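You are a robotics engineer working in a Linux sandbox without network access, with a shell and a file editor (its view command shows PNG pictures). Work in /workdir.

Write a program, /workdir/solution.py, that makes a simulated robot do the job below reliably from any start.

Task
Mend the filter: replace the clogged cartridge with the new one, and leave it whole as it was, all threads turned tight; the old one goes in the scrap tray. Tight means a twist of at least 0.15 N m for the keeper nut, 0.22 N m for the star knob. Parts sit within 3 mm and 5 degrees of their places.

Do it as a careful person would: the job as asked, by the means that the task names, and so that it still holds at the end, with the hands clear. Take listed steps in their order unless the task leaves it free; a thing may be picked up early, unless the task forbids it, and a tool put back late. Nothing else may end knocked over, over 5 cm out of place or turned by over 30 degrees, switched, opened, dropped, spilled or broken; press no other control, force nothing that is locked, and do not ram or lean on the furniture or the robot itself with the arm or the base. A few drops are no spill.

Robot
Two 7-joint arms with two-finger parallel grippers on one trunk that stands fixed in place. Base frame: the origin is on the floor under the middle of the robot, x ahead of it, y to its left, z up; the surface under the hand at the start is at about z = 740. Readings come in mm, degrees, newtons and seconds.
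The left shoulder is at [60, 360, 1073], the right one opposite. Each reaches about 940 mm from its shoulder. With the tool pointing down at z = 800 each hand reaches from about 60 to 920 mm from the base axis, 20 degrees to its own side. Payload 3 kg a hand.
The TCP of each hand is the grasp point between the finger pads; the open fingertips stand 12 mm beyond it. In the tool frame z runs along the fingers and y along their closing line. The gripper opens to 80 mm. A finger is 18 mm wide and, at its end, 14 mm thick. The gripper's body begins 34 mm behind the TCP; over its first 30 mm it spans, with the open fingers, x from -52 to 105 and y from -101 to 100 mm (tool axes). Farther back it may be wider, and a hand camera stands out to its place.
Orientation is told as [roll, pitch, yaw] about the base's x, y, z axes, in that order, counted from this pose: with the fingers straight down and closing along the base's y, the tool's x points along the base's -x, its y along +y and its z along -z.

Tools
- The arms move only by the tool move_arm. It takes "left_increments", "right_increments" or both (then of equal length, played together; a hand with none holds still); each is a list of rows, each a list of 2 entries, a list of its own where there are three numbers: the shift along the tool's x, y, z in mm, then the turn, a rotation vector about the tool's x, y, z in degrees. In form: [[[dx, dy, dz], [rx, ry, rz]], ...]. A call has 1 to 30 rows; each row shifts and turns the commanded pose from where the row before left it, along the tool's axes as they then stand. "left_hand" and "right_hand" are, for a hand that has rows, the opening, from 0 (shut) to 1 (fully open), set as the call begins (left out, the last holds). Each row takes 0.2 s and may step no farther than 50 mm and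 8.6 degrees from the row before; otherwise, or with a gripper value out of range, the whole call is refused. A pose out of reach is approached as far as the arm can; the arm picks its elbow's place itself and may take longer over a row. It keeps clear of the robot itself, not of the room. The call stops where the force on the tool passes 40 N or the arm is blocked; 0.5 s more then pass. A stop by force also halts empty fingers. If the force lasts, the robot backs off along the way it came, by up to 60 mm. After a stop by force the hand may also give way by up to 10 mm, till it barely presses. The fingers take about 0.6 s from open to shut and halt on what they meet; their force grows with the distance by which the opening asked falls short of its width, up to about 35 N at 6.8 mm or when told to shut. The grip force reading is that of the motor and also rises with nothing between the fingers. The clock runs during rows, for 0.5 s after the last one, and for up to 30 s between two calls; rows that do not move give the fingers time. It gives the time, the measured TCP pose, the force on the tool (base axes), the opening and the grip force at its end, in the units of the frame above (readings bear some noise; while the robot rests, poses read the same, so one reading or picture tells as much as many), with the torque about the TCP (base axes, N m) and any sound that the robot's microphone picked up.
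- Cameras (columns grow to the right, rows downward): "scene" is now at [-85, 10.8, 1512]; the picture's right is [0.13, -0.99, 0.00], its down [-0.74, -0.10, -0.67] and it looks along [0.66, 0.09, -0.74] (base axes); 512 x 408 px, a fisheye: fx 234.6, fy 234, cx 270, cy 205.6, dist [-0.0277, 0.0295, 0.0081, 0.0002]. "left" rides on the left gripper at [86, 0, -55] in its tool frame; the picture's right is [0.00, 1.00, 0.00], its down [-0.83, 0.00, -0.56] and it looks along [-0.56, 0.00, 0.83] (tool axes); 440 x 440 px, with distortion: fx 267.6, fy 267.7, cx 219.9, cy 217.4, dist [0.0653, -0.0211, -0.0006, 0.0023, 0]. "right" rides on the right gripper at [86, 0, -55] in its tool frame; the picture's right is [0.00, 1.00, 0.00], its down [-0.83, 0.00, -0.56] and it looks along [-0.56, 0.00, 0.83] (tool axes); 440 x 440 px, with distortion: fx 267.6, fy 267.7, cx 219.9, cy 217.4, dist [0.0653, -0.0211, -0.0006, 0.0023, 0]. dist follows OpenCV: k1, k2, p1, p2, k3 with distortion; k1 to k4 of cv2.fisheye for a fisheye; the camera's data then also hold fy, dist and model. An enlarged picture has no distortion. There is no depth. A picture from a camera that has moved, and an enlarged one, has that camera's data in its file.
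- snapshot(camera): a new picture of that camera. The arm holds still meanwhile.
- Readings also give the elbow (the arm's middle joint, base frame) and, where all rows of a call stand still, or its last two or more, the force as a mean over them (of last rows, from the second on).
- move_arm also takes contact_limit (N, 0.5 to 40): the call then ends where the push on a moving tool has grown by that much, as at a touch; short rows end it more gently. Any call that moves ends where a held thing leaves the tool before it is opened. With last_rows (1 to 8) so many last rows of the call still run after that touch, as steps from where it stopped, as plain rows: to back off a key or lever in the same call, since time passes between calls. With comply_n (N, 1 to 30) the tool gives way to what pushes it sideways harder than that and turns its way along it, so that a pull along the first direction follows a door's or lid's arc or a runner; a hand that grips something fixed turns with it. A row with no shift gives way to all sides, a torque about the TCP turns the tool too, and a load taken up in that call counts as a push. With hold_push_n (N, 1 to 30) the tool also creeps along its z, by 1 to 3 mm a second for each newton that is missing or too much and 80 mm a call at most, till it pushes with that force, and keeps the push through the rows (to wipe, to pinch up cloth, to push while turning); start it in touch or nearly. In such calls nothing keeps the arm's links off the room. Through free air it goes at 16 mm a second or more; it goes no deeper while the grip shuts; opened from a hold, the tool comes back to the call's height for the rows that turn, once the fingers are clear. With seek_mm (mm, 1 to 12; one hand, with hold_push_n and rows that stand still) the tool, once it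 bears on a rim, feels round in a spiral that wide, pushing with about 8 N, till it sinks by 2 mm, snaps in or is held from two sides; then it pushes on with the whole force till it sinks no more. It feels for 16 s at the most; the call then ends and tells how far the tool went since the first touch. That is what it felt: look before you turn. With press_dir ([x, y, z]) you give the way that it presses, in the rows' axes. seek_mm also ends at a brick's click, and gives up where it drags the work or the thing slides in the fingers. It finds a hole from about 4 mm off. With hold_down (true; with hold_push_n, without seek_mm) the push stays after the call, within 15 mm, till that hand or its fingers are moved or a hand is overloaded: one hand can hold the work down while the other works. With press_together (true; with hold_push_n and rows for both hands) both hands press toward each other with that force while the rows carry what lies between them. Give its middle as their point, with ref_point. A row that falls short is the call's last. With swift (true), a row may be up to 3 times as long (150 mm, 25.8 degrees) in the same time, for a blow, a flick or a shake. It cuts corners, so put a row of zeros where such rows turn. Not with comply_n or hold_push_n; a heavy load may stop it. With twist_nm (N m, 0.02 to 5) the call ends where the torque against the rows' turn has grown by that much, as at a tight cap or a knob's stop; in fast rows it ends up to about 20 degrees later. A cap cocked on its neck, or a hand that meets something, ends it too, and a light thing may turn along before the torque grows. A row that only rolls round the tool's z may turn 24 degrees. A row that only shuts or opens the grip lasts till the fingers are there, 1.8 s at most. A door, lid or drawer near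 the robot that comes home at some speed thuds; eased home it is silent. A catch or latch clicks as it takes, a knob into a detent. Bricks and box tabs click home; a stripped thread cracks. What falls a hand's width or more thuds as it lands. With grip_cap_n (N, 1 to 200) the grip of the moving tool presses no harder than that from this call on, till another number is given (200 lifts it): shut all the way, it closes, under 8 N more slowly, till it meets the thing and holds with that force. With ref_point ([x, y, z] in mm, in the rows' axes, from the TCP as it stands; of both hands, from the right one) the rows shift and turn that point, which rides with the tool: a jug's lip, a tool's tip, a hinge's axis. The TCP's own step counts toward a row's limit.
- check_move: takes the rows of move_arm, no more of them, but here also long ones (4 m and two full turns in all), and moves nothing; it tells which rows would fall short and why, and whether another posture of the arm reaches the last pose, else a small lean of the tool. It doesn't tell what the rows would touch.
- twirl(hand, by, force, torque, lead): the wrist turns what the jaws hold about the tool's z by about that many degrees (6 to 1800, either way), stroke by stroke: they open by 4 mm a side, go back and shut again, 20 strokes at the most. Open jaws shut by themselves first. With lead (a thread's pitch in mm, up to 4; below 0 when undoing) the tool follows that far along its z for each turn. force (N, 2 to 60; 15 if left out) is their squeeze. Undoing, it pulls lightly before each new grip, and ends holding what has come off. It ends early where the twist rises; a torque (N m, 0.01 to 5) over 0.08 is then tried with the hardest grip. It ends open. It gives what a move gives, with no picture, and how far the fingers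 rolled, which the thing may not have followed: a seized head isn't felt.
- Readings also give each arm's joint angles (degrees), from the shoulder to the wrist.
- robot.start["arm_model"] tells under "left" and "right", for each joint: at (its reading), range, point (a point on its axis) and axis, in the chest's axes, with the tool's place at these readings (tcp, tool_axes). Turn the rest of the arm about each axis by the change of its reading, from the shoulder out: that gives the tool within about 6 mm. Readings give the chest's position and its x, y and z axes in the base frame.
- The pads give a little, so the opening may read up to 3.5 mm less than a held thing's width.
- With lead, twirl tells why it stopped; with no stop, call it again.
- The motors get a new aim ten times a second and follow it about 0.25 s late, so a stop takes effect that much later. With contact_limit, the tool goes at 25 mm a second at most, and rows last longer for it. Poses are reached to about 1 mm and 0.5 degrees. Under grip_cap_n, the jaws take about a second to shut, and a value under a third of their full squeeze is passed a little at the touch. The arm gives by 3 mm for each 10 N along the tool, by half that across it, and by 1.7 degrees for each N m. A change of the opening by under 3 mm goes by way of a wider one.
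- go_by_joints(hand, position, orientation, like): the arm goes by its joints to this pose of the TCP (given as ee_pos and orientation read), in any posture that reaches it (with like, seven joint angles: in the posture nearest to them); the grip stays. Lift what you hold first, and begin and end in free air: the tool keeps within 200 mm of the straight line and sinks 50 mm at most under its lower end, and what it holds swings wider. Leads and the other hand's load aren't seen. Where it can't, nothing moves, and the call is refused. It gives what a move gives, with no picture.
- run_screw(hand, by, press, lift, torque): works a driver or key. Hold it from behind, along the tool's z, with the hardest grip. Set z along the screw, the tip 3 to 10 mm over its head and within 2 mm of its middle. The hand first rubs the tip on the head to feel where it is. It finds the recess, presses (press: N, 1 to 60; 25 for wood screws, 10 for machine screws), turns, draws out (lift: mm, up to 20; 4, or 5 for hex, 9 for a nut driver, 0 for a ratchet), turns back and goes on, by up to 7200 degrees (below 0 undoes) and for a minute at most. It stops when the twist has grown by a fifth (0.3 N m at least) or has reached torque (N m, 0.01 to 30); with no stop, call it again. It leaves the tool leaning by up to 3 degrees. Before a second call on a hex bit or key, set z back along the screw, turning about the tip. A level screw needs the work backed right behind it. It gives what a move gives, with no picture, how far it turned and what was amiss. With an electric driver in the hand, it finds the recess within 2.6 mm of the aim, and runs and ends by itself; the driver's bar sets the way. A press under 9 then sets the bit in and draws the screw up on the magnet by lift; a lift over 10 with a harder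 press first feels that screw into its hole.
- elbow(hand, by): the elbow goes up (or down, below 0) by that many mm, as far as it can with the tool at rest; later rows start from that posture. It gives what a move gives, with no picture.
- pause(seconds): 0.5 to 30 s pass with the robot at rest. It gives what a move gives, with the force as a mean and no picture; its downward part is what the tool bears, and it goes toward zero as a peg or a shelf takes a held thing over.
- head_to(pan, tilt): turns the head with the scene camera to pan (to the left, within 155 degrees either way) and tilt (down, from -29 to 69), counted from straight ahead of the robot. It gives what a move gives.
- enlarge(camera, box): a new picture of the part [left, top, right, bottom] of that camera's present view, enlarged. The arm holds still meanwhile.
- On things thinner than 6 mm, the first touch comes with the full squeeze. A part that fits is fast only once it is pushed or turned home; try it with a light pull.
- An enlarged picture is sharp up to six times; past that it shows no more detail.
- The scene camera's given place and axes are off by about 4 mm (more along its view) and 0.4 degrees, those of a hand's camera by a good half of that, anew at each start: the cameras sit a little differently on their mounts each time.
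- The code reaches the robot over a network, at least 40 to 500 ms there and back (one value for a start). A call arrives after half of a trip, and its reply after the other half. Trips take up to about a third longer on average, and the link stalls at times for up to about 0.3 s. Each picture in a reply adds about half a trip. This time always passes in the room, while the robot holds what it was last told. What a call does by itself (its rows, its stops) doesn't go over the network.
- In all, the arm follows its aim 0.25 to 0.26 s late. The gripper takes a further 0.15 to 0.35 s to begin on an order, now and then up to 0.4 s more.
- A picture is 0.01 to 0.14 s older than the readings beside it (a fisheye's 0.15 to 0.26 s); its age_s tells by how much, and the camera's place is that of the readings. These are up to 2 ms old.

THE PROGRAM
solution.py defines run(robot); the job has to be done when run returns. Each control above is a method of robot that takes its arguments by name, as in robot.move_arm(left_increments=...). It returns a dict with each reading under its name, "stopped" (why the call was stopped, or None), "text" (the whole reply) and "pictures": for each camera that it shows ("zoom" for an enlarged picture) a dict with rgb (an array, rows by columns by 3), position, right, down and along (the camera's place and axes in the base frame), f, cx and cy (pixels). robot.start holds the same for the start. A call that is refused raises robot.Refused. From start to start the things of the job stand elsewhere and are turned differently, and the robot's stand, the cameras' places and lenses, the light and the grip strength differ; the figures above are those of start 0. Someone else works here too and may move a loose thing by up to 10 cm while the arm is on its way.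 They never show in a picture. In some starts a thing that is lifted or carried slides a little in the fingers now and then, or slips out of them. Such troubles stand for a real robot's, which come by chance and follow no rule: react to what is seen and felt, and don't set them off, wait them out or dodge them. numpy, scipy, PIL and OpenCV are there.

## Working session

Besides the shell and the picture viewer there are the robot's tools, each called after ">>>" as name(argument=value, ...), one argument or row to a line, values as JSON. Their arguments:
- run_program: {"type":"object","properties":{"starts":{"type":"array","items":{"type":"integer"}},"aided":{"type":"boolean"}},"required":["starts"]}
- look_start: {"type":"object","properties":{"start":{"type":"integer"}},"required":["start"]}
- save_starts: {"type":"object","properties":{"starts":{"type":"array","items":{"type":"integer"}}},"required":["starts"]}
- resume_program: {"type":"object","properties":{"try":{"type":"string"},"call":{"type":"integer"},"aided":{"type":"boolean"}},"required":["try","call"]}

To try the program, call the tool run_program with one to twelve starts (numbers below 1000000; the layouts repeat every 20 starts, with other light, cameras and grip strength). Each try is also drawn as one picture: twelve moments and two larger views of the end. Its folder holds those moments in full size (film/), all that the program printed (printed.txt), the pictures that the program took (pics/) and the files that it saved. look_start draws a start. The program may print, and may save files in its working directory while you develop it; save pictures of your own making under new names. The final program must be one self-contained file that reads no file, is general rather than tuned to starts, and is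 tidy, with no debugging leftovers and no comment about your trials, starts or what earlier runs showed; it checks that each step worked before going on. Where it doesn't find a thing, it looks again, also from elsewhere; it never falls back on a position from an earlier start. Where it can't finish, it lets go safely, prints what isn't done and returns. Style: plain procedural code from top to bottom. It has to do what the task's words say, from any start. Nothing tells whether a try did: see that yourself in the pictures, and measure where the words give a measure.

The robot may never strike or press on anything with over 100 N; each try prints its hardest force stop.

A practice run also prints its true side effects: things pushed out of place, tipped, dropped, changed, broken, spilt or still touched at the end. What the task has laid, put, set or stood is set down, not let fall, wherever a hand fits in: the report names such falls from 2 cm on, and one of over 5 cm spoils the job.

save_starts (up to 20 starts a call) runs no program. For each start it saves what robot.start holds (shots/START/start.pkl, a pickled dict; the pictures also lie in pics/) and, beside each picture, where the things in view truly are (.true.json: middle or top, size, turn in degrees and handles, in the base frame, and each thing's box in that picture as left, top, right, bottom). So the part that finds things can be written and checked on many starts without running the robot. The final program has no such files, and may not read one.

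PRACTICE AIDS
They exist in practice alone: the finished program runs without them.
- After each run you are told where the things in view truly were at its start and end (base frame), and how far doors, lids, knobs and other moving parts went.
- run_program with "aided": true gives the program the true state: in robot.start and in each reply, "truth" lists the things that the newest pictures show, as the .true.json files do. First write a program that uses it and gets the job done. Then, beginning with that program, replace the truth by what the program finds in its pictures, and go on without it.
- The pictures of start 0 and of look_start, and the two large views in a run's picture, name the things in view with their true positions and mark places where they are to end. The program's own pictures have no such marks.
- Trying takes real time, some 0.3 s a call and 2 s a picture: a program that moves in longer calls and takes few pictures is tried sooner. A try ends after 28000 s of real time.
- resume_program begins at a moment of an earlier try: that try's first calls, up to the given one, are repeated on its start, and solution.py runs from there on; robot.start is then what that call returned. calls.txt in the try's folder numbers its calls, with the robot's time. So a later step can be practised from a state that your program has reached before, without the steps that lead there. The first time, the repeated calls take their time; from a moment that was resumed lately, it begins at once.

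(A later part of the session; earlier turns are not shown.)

```bash
cd /workdir && ls dev && wc -l dev/p*.py && cat dev/p0_head.py dev/p1_vision.py
```

```text
build.py
kin.py
lib.py
meas.py
mont.py
ortho.py
ov.py
p0_head.py
p1_vision.py
p2_scene.py
p3_map.py
p4_arms.py
p5_job.py
t_cal.py
t_find.py
t_scene.py
tail.py
   61 dev/p0_head.py
  261 dev/p1_vision.py
   62 dev/p2_scene.py
   80 dev/p3_map.py
  393 dev/p4_arms.py
  469 dev/p5_job.py
 1326 total
"""Replace the clogged cartridge of the rain water filter.

All parts sit on one upright rod. The star knob, the collar and the bowl are held from above.
The parts below them are held with a leaning hand, so that the rod passes beside the palm.
Lengths are in mm, angles in degrees; a hand's pose is [x, y, z, roll, pitch, yaw], the yaw unwrapped.
A part's pose is (foot, axis): the middle of its lower face and the way to its upper one.
"""
import itertools

import cv2
import numpy as np
from scipy.ndimage import distance_transform_edt, map_coordinates
from scipy.optimize import least_squares
from scipy.spatial.transform import Rotation

UP = np.array([0.0, 0.0, 1.0])
TOOL_DOWN = np.diag([-1.0, 1.0, -1.0])
SIDE = {"left": 1, "right": -1}
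OTHER = {"left": "right", "right": "left"}
STILL = [[0, 0, 0], [0, 0, 0]]
FULL_OPENING = 80.0
CAMERA_AT = np.array([86.0, 0.0, -55.0])
SHOULDER = np.array([60.0, 360.0, 1073.0])
ARM_SPAN, WRIST_BACK, WRIST_ASIDE = 702.0, 207.0, 88.0
ROUGH_TABLE_HEIGHT = 740.0
TRAVEL_SPEED, CARRY_SPEED, SLOW_SPEED, FEEL_SPEED = 200, 140, 50, 22
HOVER, BACK_OFF = 45.0, 20.0
ATTEMPTS = 6

# drums: (radius, from, to) of the opaque cylinders, the one with the hole first; seat: height of the
# foot over the table when fitted; hold: height of the TCP over the foot; pitch: lean of the hand;
# lead, thread, tight: a thread's pitch, its length and the twist that the task asks for.
PARTS = {
    "star knob": dict(drums=[(16.5, 0, 16)], hole=4.3, colour="black", seat=166, hold=13.5, pitch=0,
                      lead=1.25, thread=8, tight=0.22),
    "sealing collar": dict(drums=[(12.9, 0, 9)], hole=5.4, colour="red", seat=157, hold=13.5, pitch=0),
    "filter bowl": dict(drums=[(16, 110, 127), (37.5, 105, 110)], hole=5.3, colour="blue", seat=30,
                        hold=124.5, pitch=0),
    "keeper nut": dict(drums=[(15.5, 0, 14)], hole=5.3, colour="white", seat=116, hold=17, pitch=43,
                       lead=1.5, thread=9.5, tight=0.15),
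    "carbon block": dict(drums=[(26, 0, 36)], hole=7, colour="black", seat=80, hold=24, pitch=43),
    "clogged cartridge": dict(drums=[(26, 0, 50)], hole=6.3, colour="brown", seat=30, hold=44, pitch=68),
    "new cartridge": dict(drums=[(26, 0, 50)], hole=6.3, colour="white", seat=30, hold=41, pitch=68),
}
ROD_TOP = 180.0
TRAY_SIZE, TRAY_RIM, TRAY_FLOOR = np.array([110.0, 130.0]), 25.0, 4.0
LEAFLET_WIDTH, LEAFLET_DEPTH, LEAFLET_HEIGHT = 420.0, 200.0, 270.0

# The map of the table, as seen from above.
CELL = 4.0
GRID = np.stack(np.meshgrid(np.arange(160, 1240, CELL), np.arange(-800, 900, CELL), [0.0], indexing="ij"), -1)[:, :, 0]


class Slipped(Exception):
    """The held part has left the fingers."""


class Trouble(Exception):
    """A step did not work."""



# ---------------------------------------------------------------- geometry

def unit(v):
    return v / np.maximum(np.linalg.norm(v, axis=-1, keepdims=True), 1e-9)


def heading(degrees):
    a = np.radians(degrees)
    return np.stack([np.cos(a), np.sin(a), 0 * a], -1)


def bearing(v):
    return float(np.degrees(np.arctan2(v[1], v[0])))


def apart(a, b):
    """Distance as seen from above."""
    return np.linalg.norm(np.asarray(a)[..., :2] - np.asarray(b)[..., :2], axis=-1)


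def at_height(p, z):
    return np.array([p[0], p[1], z], float)


def tool_axes(turn):
    return Rotation.from_euler("xyz", turn, degrees=True).as_matrix() @ TOOL_DOWN


def radius(name):
    return max(drum[0] for drum in PARTS[name]["drums"])


def height(name):
    return PARTS[name]["drums"][0][2]


def middle(name):
    """The height of the middle of the drum that the fingers hold."""
    return sum(PARTS[name]["drums"][0][1:]) / 2


def width(name):
    """What the fingers span on the part."""
    return 2 * PARTS[name]["drums"][0][0]


def tilt_of(axis):
    return float(np.degrees(np.arccos(np.clip(axis[2], -1, 1))))


def box_points(xs, ys, zs, step):
    ticks = [np.linspace(lo, hi, int(abs(hi - lo) / step) + 2) for lo, hi in (xs, ys, zs)]
    return np.array(list(itertools.product(*ticks)))


def drum_points(drum, foot, axis):
    """Points on both rims of a drum."""
    r, low, high = drum
    rim = r * heading(np.arange(0, 360, 15))[:, :2] @ np.linalg.svd(axis[None])[2][1:]
    return np.vstack([foot + low * axis + rim, foot + high * axis + rim])


def hull_points(name, foot, axis):
    return drum_points((radius(name), 0, height(name)), foot, axis)


# ---------------------------------------------------------------- pictures

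def project(view, points):
    local = (points - view["eye"]) @ view["axes"]
    return local[..., :2] / np.maximum(local[..., 2:], 1.0) * view["f"] + view["centre"]


def sample(image, pixels, outside=0.0):
    return map_coordinates(image, [pixels[..., 1], pixels[..., 0]], order=1, cval=outside)


def remount(view, mount):
    """The view with the camera's mounting error (shift, rotation vector) taken out."""
    eye, axes = view["given"]
    return dict(view, eye=eye + axes @ mount[:3], axes=axes @ Rotation.from_rotvec(mount[3:]).as_matrix())


def make_view(reply, camera, mount):
    """A picture without distortion, with a mask of what the camera's own gripper does not hide."""
    pic = reply["pictures"][camera]
    lens = np.array([[pic["f"], 0, pic["cx"]], [0, pic.get("fy", pic["f"]), pic["cy"]], [0, 0, 1]])
    size = pic["rgb"].shape[1::-1]
    model = cv2.fisheye if pic.get("model") == "fisheye" else cv2
    dist = np.array(pic.get("dist", [0] * 4), float)
    maps = model.initUndistortRectifyMap(lens, dist, np.eye(3), lens, size, cv2.CV_32F)
    rgb = cv2.remap(np.asarray(pic["rgb"], np.float32), *maps, cv2.INTER_LINEAR, borderMode=cv2.BORDER_REPLICATE)
    given = np.array(pic["position"], float), np.stack([pic["right"], pic["down"], pic["along"]], 1)
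    free = np.zeros(size[::-1], np.float32)
    free[2:-2, 2:-2] = 1
    view = remount(dict(rgb=rgb, f=np.diag(lens)[:2], centre=lens[:2, 2], given=given, free=free, made={}), mount)
    if camera in SIDE:
        tcp, tool = np.array(reply[camera + "_ee_pos"]), tool_axes(reply[camera + "_orientation"])
        gap = reply[camera + "_opening"] / 2
        pad = box_points((-10, 10), (gap - 0.5, gap + 15.5), (-8, 13), 99)
        root = box_points((-12, 12), (gap + 11, gap + 28), (-36, -20), 99)
        shank = np.vstack([box_points((-10, 10), (gap + 7, gap + 16), (-8, -4), 99), root])
        palm = box_points((-18, 20), (0, 100), (-50, -32), 99)
        for solid, side in itertools.product((pad, shank, palm), (1, -1)):
            corners = project(view, tcp + (solid * [1, side, 1]) @ tool.T)
            cv2.fillConvexPoly(free, cv2.convexHull(np.round(corners).astype(np.int32)), 0)
    return view


def from_above(view, image, z):
    """The image laid on the map, as if all that it shows were at height z."""
    return sample(image * view["free"], project(view, GRID + z * UP))


def likeness(job, view, colour):
    """How much each pixel has the colour, 0 to 1. The table sets what counts as grey."""
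    pixels = project(view, GRID[job["bare"]][::7] + job["table"] * UP)
    columns, rows = pixels[sample(view["free"], pixels) > 0.5].astype(int).T
    grey = np.median(view["rgb"][rows, columns] if len(rows) > 50 else view["rgb"].reshape(-1, 3), 0)
    shade = (cv2.GaussianBlur(view["rgb"], (0, 0), 0.7) + 5) / (grey + 5)
    r, g, b = np.moveaxis(shade, -1, 0)
    low, high = shade.min(2), shade.max(2)
    tests = {
        "black": lambda: [(0.85 - high) / 0.45, (0.26 - high + low) / 0.1],
        "white": lambda: [(low - 1.1) / 0.3, (1.45 - high / low) / 0.15],
        "grey": lambda: [(low - 0.45) / 0.1, (1.9 - high) / 0.1, (1.2 - high / low) / 0.06],
        "blue": lambda: [(b / r - 1.35) / 0.4, (b / g - 1.1) / 0.2],
        "green": lambda: [(g / r - 1.15) / 0.2, (g / b - 1.15) / 0.2],
        "orange": lambda: [(r / b - 2) / 0.6, (r / g - 1.45) / 0.25, (r - 0.6) / 0.2],
        "red": lambda: [(r / g - 1.9) / 0.9, (r - 0.6) / 0.2],
        "brown": lambda: [(r / b - 1.4) / 0.4, (r / g - 1.15) / 0.15, np.maximum(2 - r / g, 0.8 - r) / 0.25],
    }
    return np.clip(np.min(tests[colour](), 0), 0, 1).astype(np.float32)


def edge_map(view, blur):
    """Gradient tensor (xx, xy, yy), scaled to be near 1 on the crest of any clear edge."""
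    if blur not in view["made"]:
        smooth = cv2.GaussianBlur(np.sqrt(view["rgb"] + 10), (0, 0), blur)
        gx, gy = cv2.Sobel(smooth, -1, 1, 0) / 8, cv2.Sobel(smooth, -1, 0, 1) / 8
        xx, xy, yy = (gx * gx).sum(2), (gx * gy).sum(2), (gy * gy).sum(2)
        span = 2 * int(2 * blur) + 1
        crest = cv2.GaussianBlur(cv2.dilate(xx + yy, np.ones((span, span))), (0, 0), blur) + (0.2 / blur) ** 2
        view["made"][blur] = xx / crest, xy / crest, yy / crest
    return view["made"][blur]


def outline(name, feet, axes, eye):
    """For many poses at once: points on the part's edges, steps along these, and which ones show."""
    feet, axes = feet[:, None], axes[:, None]
    rise = np.sum((eye - feet) * axes, -1, keepdims=True)
    out = eye - feet - rise * axes
    away = np.linalg.norm(out, axis=-1, keepdims=True)
    front = unit(out)
    across = np.cross(axes, front)
    angle = np.linspace(0, 2 * np.pi, 41)[:-1, None]
    spoke = np.cos(angle) * front + np.sin(angle) * across
    along = np.cross(axes, spoke) * angle[1]
    pieces = []
    for r, low, high in PARTS[name]["drums"]:
        near = away * np.cos(angle) > r
        pieces.append((feet + high * axes + r * spoke, r * along, near | (rise > high)))
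        pieces.append((feet + low * axes + r * spoke, r * along, near | (rise < low)))
        cos = np.minimum(r / np.maximum(away, 1e-6), 1)
        levels = low + (high - low) * (np.arange(8)[:, None] + 0.5) / 8
        for side in (1, -1):
            flank = feet + r * (cos * front + side * np.sqrt(1 - cos ** 2) * across)
            pieces.append((flank + levels * axes, axes * (high - low) / 8, away > r))
    face = np.where(rise > height(name), height(name), PARTS[name]["drums"][-1][1])
    hole = PARTS[name]["hole"]
    pieces.append((feet + face * axes + hole * spoke[:, ::2], 3 * hole * along[:, ::2],
                   (rise > height(name)) | (rise < 0)))
    points = np.concatenate([p for p, _, _ in pieces], 1)
    steps = np.concatenate([np.broadcast_to(s, p.shape) for p, s, _ in pieces], 1)
    shows = np.concatenate([np.broadcast_to(v[..., 0], p.shape[:2]) for p, _, v in pieces], 1)
    return points, steps, shows


def edge_score(view, name, feet, axes, blur):
    """The share of the part's edges, for each pose, that the picture bears out."""
    points, steps, shows = outline(name, feet, axes, view["eye"])
    pixels = project(view, points)
    run = project(view, points + 0.1 * steps) - pixels
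    weight = np.linalg.norm(run, axis=-1) * shows
    tx, ty = np.moveaxis(unit(run), -1, 0)
    xx, xy, yy = (sample(m, pixels) for m in edge_map(view, blur))
    strength = np.maximum((ty * ty - tx * tx) * (xx - yy) - 4 * tx * ty * xy, 0) / np.sqrt(xx + yy + 1e-6)
    seen = weight * sample(view["free"], pixels)
    return (strength * seen).sum(1) / np.maximum(seen.sum(1), 0.45 * weight.sum(1) + 1e-9)


def fit(views, name, pose_of, spans):
    """Search, coarse to fine, for the numbers within +-spans whose pose_of matches the edges best.

    One unit of each number should move the edges by about a millimetre. Gives foot, axis and score.
    """
    spans = np.array(spans, float)
    beam = np.zeros((1, len(spans)))
    foot, axis = (v[0] for v in pose_of(beam))
    pixel = min(np.linalg.norm(foot + height(name) * axis - v["eye"]) / v["f"][0] for v in views)
    step, reach = 3.0 * pixel, spans
    while np.prod(2 * np.ceil(reach / step) + 1) > 3000:
        step *= 1.2
    while True:
        ticks = [np.arange(-n, n + 1) * step for n in np.ceil(reach / step - 1e-6)]
        trial = (beam[:, None] + np.array(list(itertools.product(*ticks)))).reshape(-1, len(spans))
        trial = np.unique(np.clip(trial, -spans, spans).round(4), axis=0)
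        feet, axes = pose_of(trial)
        blur = float(np.clip(np.round(0.6 * step / pixel), 1, 4))
        score = np.mean([edge_score(v, name, feet, axes, blur) for v in views], 0)
        order = np.argsort(-score)
        if step < 0.15 * pixel:
            return feet[order[0]], axes[order[0]], score[order[0]]
        beam = trial[order[:6 if step > pixel else 2]]
        step /= 2
        reach = np.full(len(spans), step)


def fit_upright(views, name, foot, spans):
    """Fit a standing part near foot; spans has x and y, or x, y and z."""
    def pose_of(q):
        return foot + q @ np.eye(3)[:len(spans)], np.tile(UP, (len(q), 1))
    return fit(views, name, pose_of, spans)


def fit_lying(views, name, centre, yaw, span, yaw_span):
    """Fit a part on its side, with the middle of its first drum near centre."""
    def pose_of(q):
        axes = heading(yaw + 3 * q[:, 2])
        return centre + q[:, :2] @ np.eye(3)[:2] - middle(name) * axes, axes
    return fit(views, name, pose_of, [span, span, yaw_span / 3])


def colour_match(view, like, name, foot, axis):
    """How much more of the part's colour lies within its outline than around it."""
    inside = np.zeros(like.shape, np.uint8)
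    for drum in PARTS[name]["drums"]:
        corners = project(view, drum_points(drum, foot, axis))
        cv2.fillConvexPoly(inside, cv2.convexHull(np.round(corners).astype(np.int32)), 1)
    around = (cv2.dilate(inside, np.ones((9, 9))) - inside) * view["free"]
    seen = inside * view["free"]
    return (like * seen).sum() / max(seen.sum(), 0.5 * inside.sum(), 50) - (like * around).sum() / (around.sum() + 1)


def solve_mount(views, guess, doubt):
    """From views of the knob on the filter: the camera's mounting error, the knob's top, the misfit."""
    mount, top, rise = np.zeros(6), guess, height("star knob") * UP
    for span in (10, 2):
        fits = [fit_upright([remount(v, mount)], "star knob", top - rise, [span, span]) for v in views]
        marks = [(v, project(remount(v, mount), foot + rise)) for v, (foot, _, score) in zip(views, fits) if score > 0.3]
        if len(marks) < max(4, len(views) - 2):
            return mount, top, np.inf

        def misses(x):
            pixels = [project(remount(v, x[:6]), x[6:]) - mark for v, mark in marks]
            return np.r_[np.ravel(pixels) / 0.3, x[:3] / 2.5, x[3:6] / 0.005, (x[6:] - guess) / doubt]

        best = least_squares(misses, np.r_[mount, top], loss="soft_l1", x_scale=[1] * 3 + [0.005] * 3 + [1] * 3)
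        mount, top = best.x[:6], best.x[6:]
    return mount, top, 0.3 * np.mean(abs(best.fun[:-9]))
```

```bash
cd /workdir && cat dev/p2_scene.py dev/p3_map.py
```

```text
# ---------------------------------------------------------------- the scene camera

def spot_filter(job, view):
    """The place on the table with a blue base, a blue lid and a black knob over it, or None."""
    blue, black = likeness(job, view, "blue"), likeness(job, view, "black")
    marks = [(blue, (-25, y, 140), 1) for y in (-20, 0, 20)] + [(blue, (0, y, 140), 1) for y in (-28, 28)]
    marks += [(blue, (-15, y, z), 1) for y in (-37, 37) for z in (15, 30)] + [(black, (0, 0, 178), 2)]
    marks += [(blue, (0, y, z), -1) for y in (-50, 50) for z in (90, 140)]
    marks += [(blue, (0, 0, 200), -1), (blue, (-62, 0, 0), -1), (black, (0, 0, 215), -1)]
    places = GRID[(GRID[..., 0] < 1000) & (abs(GRID[..., 1]) < 500)] + job["table"] * UP
    score = sum(weight * sample(image, project(view, places + offset)) for image, offset, weight in marks)
    best = places[np.argmax(score)]
    return places[(score > score.max() - 1) & (apart(places, best) < 20)].mean(0) if score.max() > 6 else None


def spot_tray(job, view):
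    """The middle and the yaw of the orange scrap tray, or None."""
    orange = from_above(view, likeness(job, view, "orange"), job["table"] + 0.7 * TRAY_RIM) > 0.5
    orange = cv2.morphologyEx(orange.astype(np.uint8), cv2.MORPH_CLOSE, np.ones((3, 3)))
    count, labels, stats, _ = cv2.connectedComponentsWithStats(orange)
    trays = []
    for label in range(1, count):
        if stats[label, cv2.CC_STAT_AREA] * CELL ** 2 > 0.4 * TRAY_SIZE.prod():
            centre, size, yaw = cv2.minAreaRect(GRID[labels == label][:, :2].astype(np.float32))
            if abs(np.sort(size) - TRAY_SIZE).max() < 25:
                trays.append((at_height(centre, job["table"]), (yaw + 45) % 90 - 45))
    return min(trays, key=lambda tray: apart(tray[0], job["rod"]), default=None)


def leaflet_heights(job, view):
    """The map of the leaflet, a leaning white board, from the bright straight edge at its foot."""
    light = cv2.GaussianBlur(np.log(from_above(view, view["rgb"].mean(2), job["table"]) + 20), (0, 0), 1)
    edge = np.clip(cv2.Sobel(light, -1, 0, 1) / 8, -0.05, 0.1)
    edge[(abs(GRID - job["rod"] - [150, 0, 0])[..., :2] > [270, 620]).any(2)] = 0
    along = np.arange(-LEAFLET_WIDTH / 2, LEAFLET_WIDTH / 2, CELL)[:, None]
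    found = []
    for yaw in range(-40, 41, 2):
        line = np.zeros((121, 121), np.float32)
        line[tuple(np.round(60 + along * heading(yaw + 90)[:2] / CELL).astype(int).T)] = 1 / len(along)
        score = cv2.filter2D(edge, -1, line, borderType=cv2.BORDER_CONSTANT)
        found.append((score.max(), yaw, GRID.reshape(-1, 3)[score.argmax()]))
    score, yaw, centre = max(found)
    depth, aside = (GRID - centre) @ heading(yaw), (GRID - centre) @ heading(yaw + 90)
    inside = (abs(aside) < LEAFLET_WIDTH / 2 + 15) & (depth < LEAFLET_DEPTH) & (score > 0.02)
    return np.clip(2.8 * (depth + CELL), 0, LEAFLET_HEIGHT) * inside


def chart_table(job, view):
    """Note where the table is bare, and how high the leaflet, the hoses and the filter's base stand."""
    offset, away = GRID - job["rod"], apart(GRID, job["rod"])
    hoses = from_above(view, likeness(job, view, "green"), job["table"] + 18) > 0.5
    hoses |= (abs(offset[..., 0] - 90) < 90) & (abs(offset[..., 1]) < 28)
    lugs = (abs(offset[..., 0]) < 12) & (abs(offset[..., 1]) < 68)
    layers = [leaflet_heights(job, view), 30 * hoses, 10 * lugs, 36 * (away < 47), ROD_TOP * (away < 8)]
    job["fixed"] = np.max(layers, 0).astype(np.float32)
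    grey = from_above(view, likeness(job, view, "grey"), job["table"])
    rows = grey[:, abs(offset[0, :, 1]) < 300].mean(1) > 0.3
    columns = grey[abs(offset[:, 0, 0] + 200) < 80].mean(0) > 0.6
    job["top"] = np.outer(rows, columns)
    job["bare"] = job["top"] & (job["fixed"] == 0)


# ---------------------------------------------------------------- the map

def cells(points):
    """The map's row and column under each point."""
    index = np.round((points[..., :2] - GRID[0, 0, :2]) / CELL).astype(int)
    return tuple(np.moveaxis(np.clip(index, 0, np.array(GRID.shape[:2]) - 1), -1, 0))


def depth_in_tray(job, points):
    """How far the points lie inside the tray's outer rim; below 0 outside."""
    centre, yaw = job["tray"]
    local = (points - centre) @ heading(np.array([yaw, yaw + 90])).T
    return (TRAY_SIZE / 2 - abs(local)).min(-1)


def floor_at(job, point):
    return job["table"] + TRAY_FLOOR * (depth_in_tray(job, point) > 0)


def height_map(job, without=None):
    """How high things stand over the table, leaving out the held part and the one named."""
    depth = depth_in_tray(job, GRID)
    heights = np.maximum(job["fixed"], TRAY_RIM * ((depth > -2) & (depth < 6))).astype(np.float32)
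    for name, (foot, axis) in job["where"].items():
        for drum in PARTS[name]["drums"] if name != without else []:
            points = drum_points(drum, foot, axis)
            hull = cv2.convexHull(np.stack(cells(points)[::-1], 1).astype(np.int32))
            layer = cv2.fillConvexPoly(np.zeros_like(heights), hull, float(points[:, 2].max() - job["table"]))
            heights = np.maximum(heights, layer)
    return heights


def widened(heights, margin):
    """The map with all things made wider by the margin and higher by half of it."""
    size = 2 * int(margin / CELL) + 1
    wide = cv2.dilate(heights, cv2.getStructuringElement(cv2.MORPH_ELLIPSE, (size, size)))
    return wide + 0.5 * margin * (wide > 0)


def open_pixels(job, view, name):
    """Where the picture shows the table top, and none of the other things that the map holds."""
    heights = widened(height_map(job, name), 2 * CELL) * (depth_in_tray(job, GRID) < -10)
    rows, columns = view["free"].shape
    pixels = np.stack(np.meshgrid(np.arange(1, columns, 3), np.arange(1, rows, 3)), -1)
    rays = np.dstack([(pixels - view["centre"]) / view["f"], np.ones(pixels.shape[:2])]) @ view["axes"].T
    rays /= np.maximum(-rays[..., 2:], 0.05)
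    drop = view["eye"][2] - job["table"]
    shows = job["top"][cells(view["eye"] + rays * drop)]
    for z in np.arange(0, min(drop, LEAFLET_HEIGHT), 6):
        shows &= heights[cells(view["eye"] + rays * (drop - z))] <= z
    return cv2.resize(shows.astype(np.float32), (columns, rows)) * cv2.erode(view["free"], np.ones((9, 9)))


def fit_loose(job, view, like, name, point):
    """The best pose, standing or lying, of a part seen toward the point: (score, foot, axis)."""
    floor, ray, span = floor_at(job, point), point - view["eye"], radius(name) + 3
    standing = point + ray * (floor + (middle(name) + height(name)) / 2 - point[2]) / ray[2]
    lying = point + ray * (floor + radius(name) - point[2]) / ray[2]
    fits = [fit_upright([view], name, at_height(standing, floor), [span, span]),
            fit_lying([view], name, lying, 0, span, 180 if name == "filter bowl" else 90)]
    rated = [(score + min(colour_match(view, like, name, foot, axis) - 0.3, 0), foot, axis) for foot, axis, score in fits]
    NOTE("loose", name, [(s, f, a, x[2]) for (s, f, a), x in zip(rated, fits)])
    return max(rated, key=lambda rating: rating[0] + 0.05 * rating[2][2])


def find_part(job, view, name):
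    """The pose of a part that stands or lies anywhere on the table, or None."""
    like = likeness(job, view, PARTS[name]["colour"]) * open_pixels(job, view, name)
    level = job["table"] + (middle(name) + radius(name)) / 2
    chart, size = from_above(view, like, level), int(1.5 * radius(name) / CELL) | 1
    blobs = cv2.blur(chart, (size, size)) - cv2.blur(chart, (3 * size, 3 * size))
    rated = []
    while len(rated) < 4 and blobs.max() > 0.15:
        point = GRID.reshape(-1, 3)[blobs.argmax()] + level * UP
        blobs[apart(GRID, point) < 2.5 * radius(name)] = 0
        rated.append(fit_loose(job, view, like, name, point))
    score, foot, axis = max(rated, key=lambda rating: rating[0], default=(0, None, None))
    return (foot, axis) if score > 0.5 else None
```

```bash
cd /workdir && cat dev/p4_arms.py
```

```text
# ---------------------------------------------------------------- moving a hand

def act(job, control, **arguments):
    """Call a control of the robot, keep its readings, and notice when the held part is gone."""
    reply = getattr(job["robot"], control)(**arguments)
    job["readings"].update(reply)
    held = job["held"]
    if held and (reading(job, held["hand"], "opening") < held["span"] - 7 or "left the tool" in str(reply["stopped"])):
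        job["last seen"][held["name"]] = held_pose(job)[0]
        job["held"] = None
        raise Slipped(f"the {held['name']} slipped out of the fingers")
    return reply


def reading(job, hand, what):
    return np.array(job["readings"][f"{hand}_{what}"], float)


def hand_pose(job, hand):
    pose = np.r_[reading(job, hand, "ee_pos"), reading(job, hand, "orientation")]
    pose[5] += 360 * np.round((job["yaw"][hand] - pose[5]) / 360)
    return pose


def held_pose(job, pose=None):
    """The pose of the held part, with the hand as it stands or at the given pose."""
    held = job["held"]
    pose = hand_pose(job, held["hand"]) if pose is None else pose
    return pose[:3] + tool_axes(pose[3:]) @ held["foot"], tool_axes(pose[3:]) @ held["axis"]


def raised(pose, by):
    return pose + by * np.eye(6)[2]


def shoulder(hand):
    return SHOULDER * [1, SIDE[hand], 1]


def in_reach(hand, pose, spare=0):
    """Whether the arm spans the way from the shoulder to the wrist, which sits off the tool's axis."""
    along = tool_axes(pose[3:])[:, 2]
    way = pose[:3] - WRIST_BACK * along - shoulder(hand)
    return np.hypot(np.linalg.norm(np.cross(way, along)) - WRIST_ASIDE, way @ along) < ARM_SPAN - spare


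def hand_shape(opening):
    """Points on the fingers, the palm, the box and the camera on it, and the last link, in tool axes."""
    gap = opening / 2
    finger = np.vstack([box_points((-9, 9), (gap, gap + 14), (-6, 12), 7),
                        box_points((-11, 11), (gap + 10, gap + 28), (-35, -18), 12)])
    link = np.vstack([45 * heading(np.arange(0, 360, 20)) - z * UP for z in range(108, 210, 20)])
    return np.vstack([finger, finger * [1, -1, 1], box_points((-17, 17), (-102, 102), (-105, -35), 18),
                      box_points((-52.5, -31), (-15, 15), (-81, -46), 12),
                      box_points((70, 108), (-13, 13), (-82, -70), 14), box_points((75, 89), (-13, 13), (-58, -49), 14),
                      box_points((26, 70), (-10, 10), (-88, -69), 20), link])


def hand_points(hand, pose, shape):
    """The shape at the pose, with the underside of the wrist and of the forearm's end."""
    axes = tool_axes(pose[3:])
    wrist = pose[:3] - WRIST_BACK * axes[:, 2]
    inward = unit(at_height(shoulder(hand) - wrist, 0))
    ring = heading(np.arange(0, 360, 20))
    cap = np.vstack([70 * ring - 15 * UP, 45 * ring - 55 * UP, 15 * ring[::3] - 68 * UP])
    return np.vstack([pose[:3] + shape @ axes.T] + [wrist + way * inward + cap for way in (0, 85, 170)])


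def rows_along(stations):
    rows = []
    for here, there in zip(stations, stations[1:]):
        axes = tool_axes(here[3:])
        turn = Rotation.from_matrix(axes.T @ tool_axes(there[3:])).as_rotvec(degrees=True)
        rows.append([((there[:3] - here[:3]) @ axes).tolist(), turn.tolist()])
    return rows


def eased(rows):
    """Shares of a way that would take so many rows at full speed, with a gentle start and end."""
    shares = np.r_[0.35, 0.75, np.ones(max(0, int(np.ceil(rows - 2.3)))), 0.7, 0.35, 0.15]
    return shares / shares.sum() if rows > 1 else np.array([0.7, 0.3])


def play(job, hand, rows, opening=None, **limits):
    """Run the rows; tells whether one of the limits ended them."""
    grip = {} if opening is None else {hand + "_hand": float(min(opening / FULL_OPENING, 1))}
    for first in range(0, len(rows), 30):
        reply = act(job, "move_arm", **{hand + "_increments": rows[first:first + 30]}, **grip, **limits)
        if "out of reach" in reply["text"] or (reply["stopped"] and not limits):
            raise Trouble(f"the {hand} arm did not get through: {reply['stopped'] or 'out of reach'}")
        if reply["stopped"]:
            return True
    return False


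def follow(job, hand, path, speed=TRAVEL_SPEED, **options):
    """Go through the poses of the path, from where the hand stands."""
    path = np.vstack([hand_pose(job, hand), path])
    steps = np.diff(path, axis=0)
    rows = np.maximum(np.linalg.norm(steps[:, :3], axis=1) / (0.2 * speed), np.linalg.norm(steps[:, 3:], axis=1) / 7.5)
    marks = np.r_[0, np.cumsum(rows + 1e-6)]
    ticks = np.r_[0, np.cumsum(eased(marks[-1]))] * marks[-1]
    job["yaw"][hand] = (path[0, 5] + path[-1, 5]) / 2
    return play(job, hand, rows_along(np.stack([np.interp(ticks, marks, c) for c in path.T], 1)), **options)


def settle(job, hand, aim, within=0.7):
    """Take out what a move has left of its error."""
    for _ in range(3):
        miss = hand_pose(job, hand) - aim
        if np.linalg.norm(miss * [1, 1, 0.5, 0.6, 0.6, 0.2]) < within:
            return
        follow(job, hand, aim, SLOW_SPEED)


def route(job, hand, aim):
    """Legs that lead to the aim: straight up, across over all that the map holds, and straight down."""
    now = hand_pose(job, hand)
    path = np.linspace(now, aim, int(np.linalg.norm((aim - now) / [20, 20, 60, 8, 8, 8])) + 3)
    shape, held = hand_shape(FULL_OPENING), job["held"]
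    if held:
        shape = np.vstack([shape, hull_points(held["name"], held["foot"], held["axis"]), held["foot"]])
    heights = job["table"] + np.maximum(widened(height_map(job), 20), 15)
    for station in path:
        points = hand_points(hand, station, shape)
        station[2] += max(0, (heights[cells(points)] - points[:, 2]).max())
    for _ in range(200):
        path[1:-1, 2] = np.maximum(path[1:-1, 2], (path[:-2, 2] + path[2:, 2]) / 2)
    return [path[:1]] * int(path[0, 2] > now[2] + 1) + [path[1:]] + [aim[None]] * int(path[-1, 2] > aim[2] + 1)


def passable(job, hand, path):
    """Whether the arm says that it can follow the path."""
    path = path[np.unique(np.linspace(0, len(path) - 1, 16).round().astype(int))]
    rows = rows_along(np.vstack([hand_pose(job, hand), path]))
    return "fall short" not in job["robot"].check_move(**{hand + "_increments": rows})["text"]


def travel(job, hand, aim, opening=None):
    """Bring the hand to the aim, with the other one out of the way; tells whether there is a way."""
    if job["busy"] == OTHER[hand]:
        retire(job, OTHER[hand])
    legs = route(job, hand, aim)
    if not passable(job, hand, np.vstack(legs)):
        return False
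    job["busy"] = hand
    for leg in legs:
        follow(job, hand, leg, CARRY_SPEED if job["held"] else TRAVEL_SPEED, opening=opening if len(leg) > 1 else None)
    return True


def go(job, hand, aim, opening=None):
    if not travel(job, hand, aim, opening):
        raise Trouble(f"the {hand} arm has no way to {aim[:3].round()}")


def rest_pose(hand):
    return np.r_[shoulder(hand) + [370, 90 * SIDE[hand], 60], 0, 0, 0]


def retire(job, hand):
    """Take an empty hand out of the way."""
    rest = rest_pose(hand)
    if not travel(job, hand, rest):
        follow(job, hand, raised(hand_pose(job, hand), max(job["table"] + 280 - hand_pose(job, hand)[2], 0)))
        act(job, "go_by_joints", hand=hand, position=rest[:3].tolist(), orientation=rest[3:].tolist(),
            like=job["robot"].start[hand + "_joint angles"])
        job["yaw"][hand] = 0
    job["busy"] = None


def ranked(job, options, without=None, least_room=1):
    """The options (dicts with cost, hand, aim and opening) that are in reach and have room, best first."""
    heights = height_map(job, without)
    maps = [job["table"] + 0.5 + widened(heights, margin) for margin in (4, 12, 28)]
    shapes = {opening: hand_shape(opening) for opening in {option["opening"] for option in options}}
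    kept = []
    for option in options:
        if in_reach(option["hand"], option["aim"]):
            points = hand_points(option["hand"], option["aim"], shapes[option["opening"]])
            under = cells(points)
            room = sum(bool((points[:, 2] > tops[under]).all()) for tops in maps)
            if room >= least_room:
                kept.append(dict(option, cost=option["cost"] + (3 - room) ** 2))
    return sorted(kept, key=lambda option: option["cost"])


def take_up(job, options, lift=lambda option: 0):
    """Travel to the first option that has a way, staying lift over its aim; gives that option or None."""
    for option in options[:6] + options[6:60:4]:
        opening = None if job["held"] else option["opening"]
        if travel(job, option["hand"], raised(option["aim"], lift(option)), opening):
            if lift(option) == 0 or passable(job, option["hand"], option["aim"][None]):
                return option
    return None


def let_go(job, hand, opening):
    """Open the fingers; a hand that leans far also backs away, to take its camera off the rod."""
    job["held"] = None
    play(job, hand, [STILL, STILL], opening)
    now = hand_pose(job, hand)
    if now[4] > 55 and apart(now, job["rod"]) < 10:
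        follow(job, hand, now + np.r_[BACK_OFF * heading(now[5]), 0, 0, 0], SLOW_SPEED)


# ---------------------------------------------------------------- looking

def look(job, camera):
    act(job, "snapshot", camera=camera)
    return make_view(job["readings"], camera, job["mount"][camera])


def viewpoint(point, turn, distance):
    """The hand's pose from which its camera sees the point at a slant."""
    sight = 0.56 * heading(turn[2]) * (1 if turn[1] < 20 else -1) - 0.83 * UP
    return np.r_[point - distance * sight - tool_axes(turn) @ CAMERA_AT, turn]


def look_at(job, point, distance, hands=SIDE):
    """A view of the point from whichever of the hands gets one most easily, or None."""
    heights, options = job["table"] + widened(height_map(job), 12), []
    for hand in hands:
        now, ahead = hand_pose(job, hand), bearing(point - shoulder(hand))
        turns = [[0, 0, ahead + aside] for aside in (0, -40, 40, -80, 80)] + [[0, max(now[4], 0), now[5]]]
        for turn, more in itertools.product(turns, (0, 60, 120)):
            aim = viewpoint(point, turn, distance + more)
            line = point + np.arange(120, 260, 15)[:, None] * unit(aim[:3] + tool_axes(turn) @ CAMERA_AT - point)
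            hidden = (line[:, 2] < heights[cells(line)]).any()
            cost = np.linalg.norm((aim - now) / [200, 200, 200, 60, 60, 60]) + more / 30 + 8 * hidden
            options.append(dict(cost=cost + 2 * (hand != job["busy"]), hand=hand, aim=aim, opening=FULL_OPENING))
    option = take_up(job, ranked(job, options, least_room=3))
    return option and look(job, option["hand"])


def seat(job, name):
    return job["rod"] + PARTS[name]["seat"] * UP


def is_on_rod(job, name):
    return apart(job["where"][name][0], job["rod"]) < 1


def look_on_rod(job, name):
    """See whether the part is on the rod, and note at what height."""
    job["where"].pop(name, None)
    lowest, highest = seat(job, name), job["rod"] + (ROD_TOP - 3 - PARTS[name]["drums"][-1][1]) * UP
    view = look_at(job, lowest + height(name) * UP, 200, [job["worker"][name]])
    if view is None:
        raise Trouble("no hand can look at the filter")
    foot, _, score = fit([view], name, lambda q: ((lowest + highest) / 2 + q * UP, np.tile(UP, (len(q), 1))),
                         [(highest[2] - lowest[2]) / 2 + 4])
    foot, _, score = fit_upright([view], name, foot, [1, 1, 1])
    match = colour_match(view, likeness(job, view, PARTS[name]["colour"]), name, foot, UP)
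    NOTE("rod", name, [(match, foot, UP, score)])
    if score > 0.3 and match > 0.15:
        job["where"][name] = at_height(lowest, max(foot[2], lowest[2])), UP
    return name in job["where"]


def locate(job, name):
    """Find a part whose place is not known: where it was last seen first, then all over the table."""
    if name in job["where"]:
        return
    last = at_height(job["last seen"][name], job["table"])
    if apart(last, job["rod"]) < 30 and look_on_rod(job, name):
        return
    places = [job["rod"] + [x, y, 0] for x in (-250, -60, 140) for y in (-460, -170, 170, 460)]
    places += [job["rod"] + [-200, 0, 0], job["rod"] + [300, -250, 0]]
    visits = [(last, SIDE)] + [(place, SIDE) for place in sorted(places, key=lambda place: apart(place, last))]
    visits[3:3] = [(job["rod"], [hand]) for hand in SIDE]
    for place, hands in visits:
        view = look_at(job, place, 340, hands)
        found = view and find_part(job, view, name)
        if found:
            job["where"][name] = found
            if look_again(job, name, look_at(job, found[0] + middle(name) * found[1], 180)):
                return
    raise Trouble(f"the {name} is not to be found")


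def look_again(job, name, view):
    """Bring a loose part's pose up to date from the view; tells whether it shows there."""
    foot, axis = job["where"].pop(name)
    job["last seen"][name] = foot + (middle(name) + (height(name) - middle(name)) * axis[2] / 2) * axis
    if view:
        score, *found = fit_loose(job, view, likeness(job, view, PARTS[name]["colour"]), name, job["last seen"][name])
        found = found if score > 0.52 else find_part(job, view, name) or (found if score > 0.42 else None)
        if found:
            job["where"][name] = tuple(found)
    return name in job["where"]


def look_in_hand(job):
    """Measure how the held part sits between the fingers now: it may have slid or swung there."""
    held = job["held"]
    view, name = look(job, held["hand"]), held["name"]
    pose, (foot, axis) = hand_pose(job, held["hand"]), held_pose(job)
    axes, top = tool_axes(pose[3:]), foot + height(name) * axis

    def pose_of(q):
        swung = Rotation.from_rotvec(2 * q[:, 3:] * axes[:, 1], degrees=True).apply(axis)
        return top + q[:, :3] @ axes.T - height(name) * swung, swung

    straight, swung = (fit([view], name, pose_of, spans) for spans in ([12, 0.6, 12, 0], [12, 0, 12, 14]))
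    NOTE("hand", name, [(0, *x) for x in ((foot, axis, 0), straight, swung)])
    foot, axis, score = swung if swung[2] > straight[2] + 0.06 else straight
    if score > 0.3:
        held.update(foot=(foot - pose[:3]) @ axes, axis=axis @ axes)


def look_for_tray(job):
    """Note where the tray stands; tells whether that is somewhere new."""
    tray = spot_tray(job, look(job, "scene"))
    NOTE("tray", tray)
    moved = tray is not None and apart(tray[0], job["tray"][0]) > 10
    if moved:
        job["tray"] = tray
    return moved


# ---------------------------------------------------------------- getting ready

def survey(job):
    """Find the filter and the tray with the scene camera; gives the view in which they show."""
    for hand in SIDE:
        follow(job, hand, rest_pose(hand), opening=FULL_OPENING)
    for pan, tilt in ((0, 46), (20, 46), (-20, 46), (0, 34), (0, 60)):
        act(job, "head_to", pan=pan, tilt=tilt)
        act(job, "pause", seconds=0.5)
        view = look(job, "scene")
        job["rod"] = spot_filter(job, view)
        job["tray"] = None if job["rod"] is None else spot_tray(job, view)
        if job["tray"]:
            return view
    raise Trouble("the filter or the scrap tray is not in sight")


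def place_filter(job, rod, scene):
    """Take the rod's foot as measured, and draw the map anew from the scene view, shifted to agree."""
    job["mount"]["scene"][:3] += (rod - job["rod"]) @ scene["axes"]
    job["rod"], job["table"] = rod, rod[2]
    scene = remount(scene, job["mount"]["scene"])
    chart_table(job, scene)
    job["tray"] = spot_tray(job, scene) or job["tray"]
    job["where"] = {name: (seat(job, name), UP) for name in PARTS if name != "new cartridge"}


def views_from(job, hand, aims):
    views = []
    for aim in aims:
        if in_reach(hand, aim, 5) and travel(job, hand, aim):
            views.append(look(job, hand))
    return views


def calibrate(job, scene):
    """Measure the filter's place and the mounting errors of both hand cameras on the star knob."""
    far = "right" if apart(job["rod"], shoulder("right")) > apart(job["rod"], shoulder("left")) - 1 else "left"
    knob_top = (PARTS["star knob"]["seat"] + height("star knob")) * UP
    views = {}
    place_filter(job, job["rod"], scene)
    for hand in (far, OTHER[far]):
        ahead, side = bearing(job["rod"] - shoulder(hand)), SIDE[hand]
        turns = [[0, 0, ahead], [0, 43, 110 * side]]
        views[hand] = views_from(job, hand, [viewpoint(job["rod"] + knob_top, turn, 260) for turn in turns])
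        if hand == far:
            foot, _, score = fit_upright(views[hand], "filter bowl", seat(job, "filter bowl"), [30, 30, 24])
            NOTE("rough", "filter bowl", [(0, foot, UP, score)])
            if score < 0.25:
                raise Trouble("the hand camera does not see the filter")
            place_filter(job, foot - PARTS["filter bowl"]["seat"] * UP, scene)
        turns = [[0, 43, 120 * side], [0, 43, 85 * side]] + [[0, 0, ahead + side * by] for by in (90, 0, -90, -180)]
        views[hand] += views_from(job, hand, [np.r_[job["rod"] + knob_top + 32 * UP, turn] for turn in turns])
    top, doubt = job["rod"] + knob_top, 10
    for hand in (OTHER[far], far):
        job["mount"][hand], top, misfit = solve_mount(views[hand], top, doubt)
        NOTE("mount", hand, len(views[hand]), job["mount"][hand] * [1, 1, 1, 57, 57, 57], top, misfit)
        doubt = 0.15
        if misfit > 1:
            raise Trouble(f"the {hand} camera's views of the star knob do not agree")
    place_filter(job, top - knob_top, scene)


def share_work(job):
    """The hand on the tray's side takes the lower parts; the other one the upper, if it reaches them."""
    lower = "right" if job["tray"][0][1] < job["rod"][1] else "left"
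    highest = np.r_[job["rod"] + (ROD_TOP + 20 + PARTS["filter bowl"]["hold"]) * UP, 0, 0, 0]
    upper = OTHER[lower] if in_reach(OTHER[lower], highest) else lower
    job["worker"] = {name: lower if part["pitch"] else upper for name, part in PARTS.items()}
    job["last seen"]["new cartridge"] = job["rod"] + [-30, -200 * SIDE[lower], 0]
```

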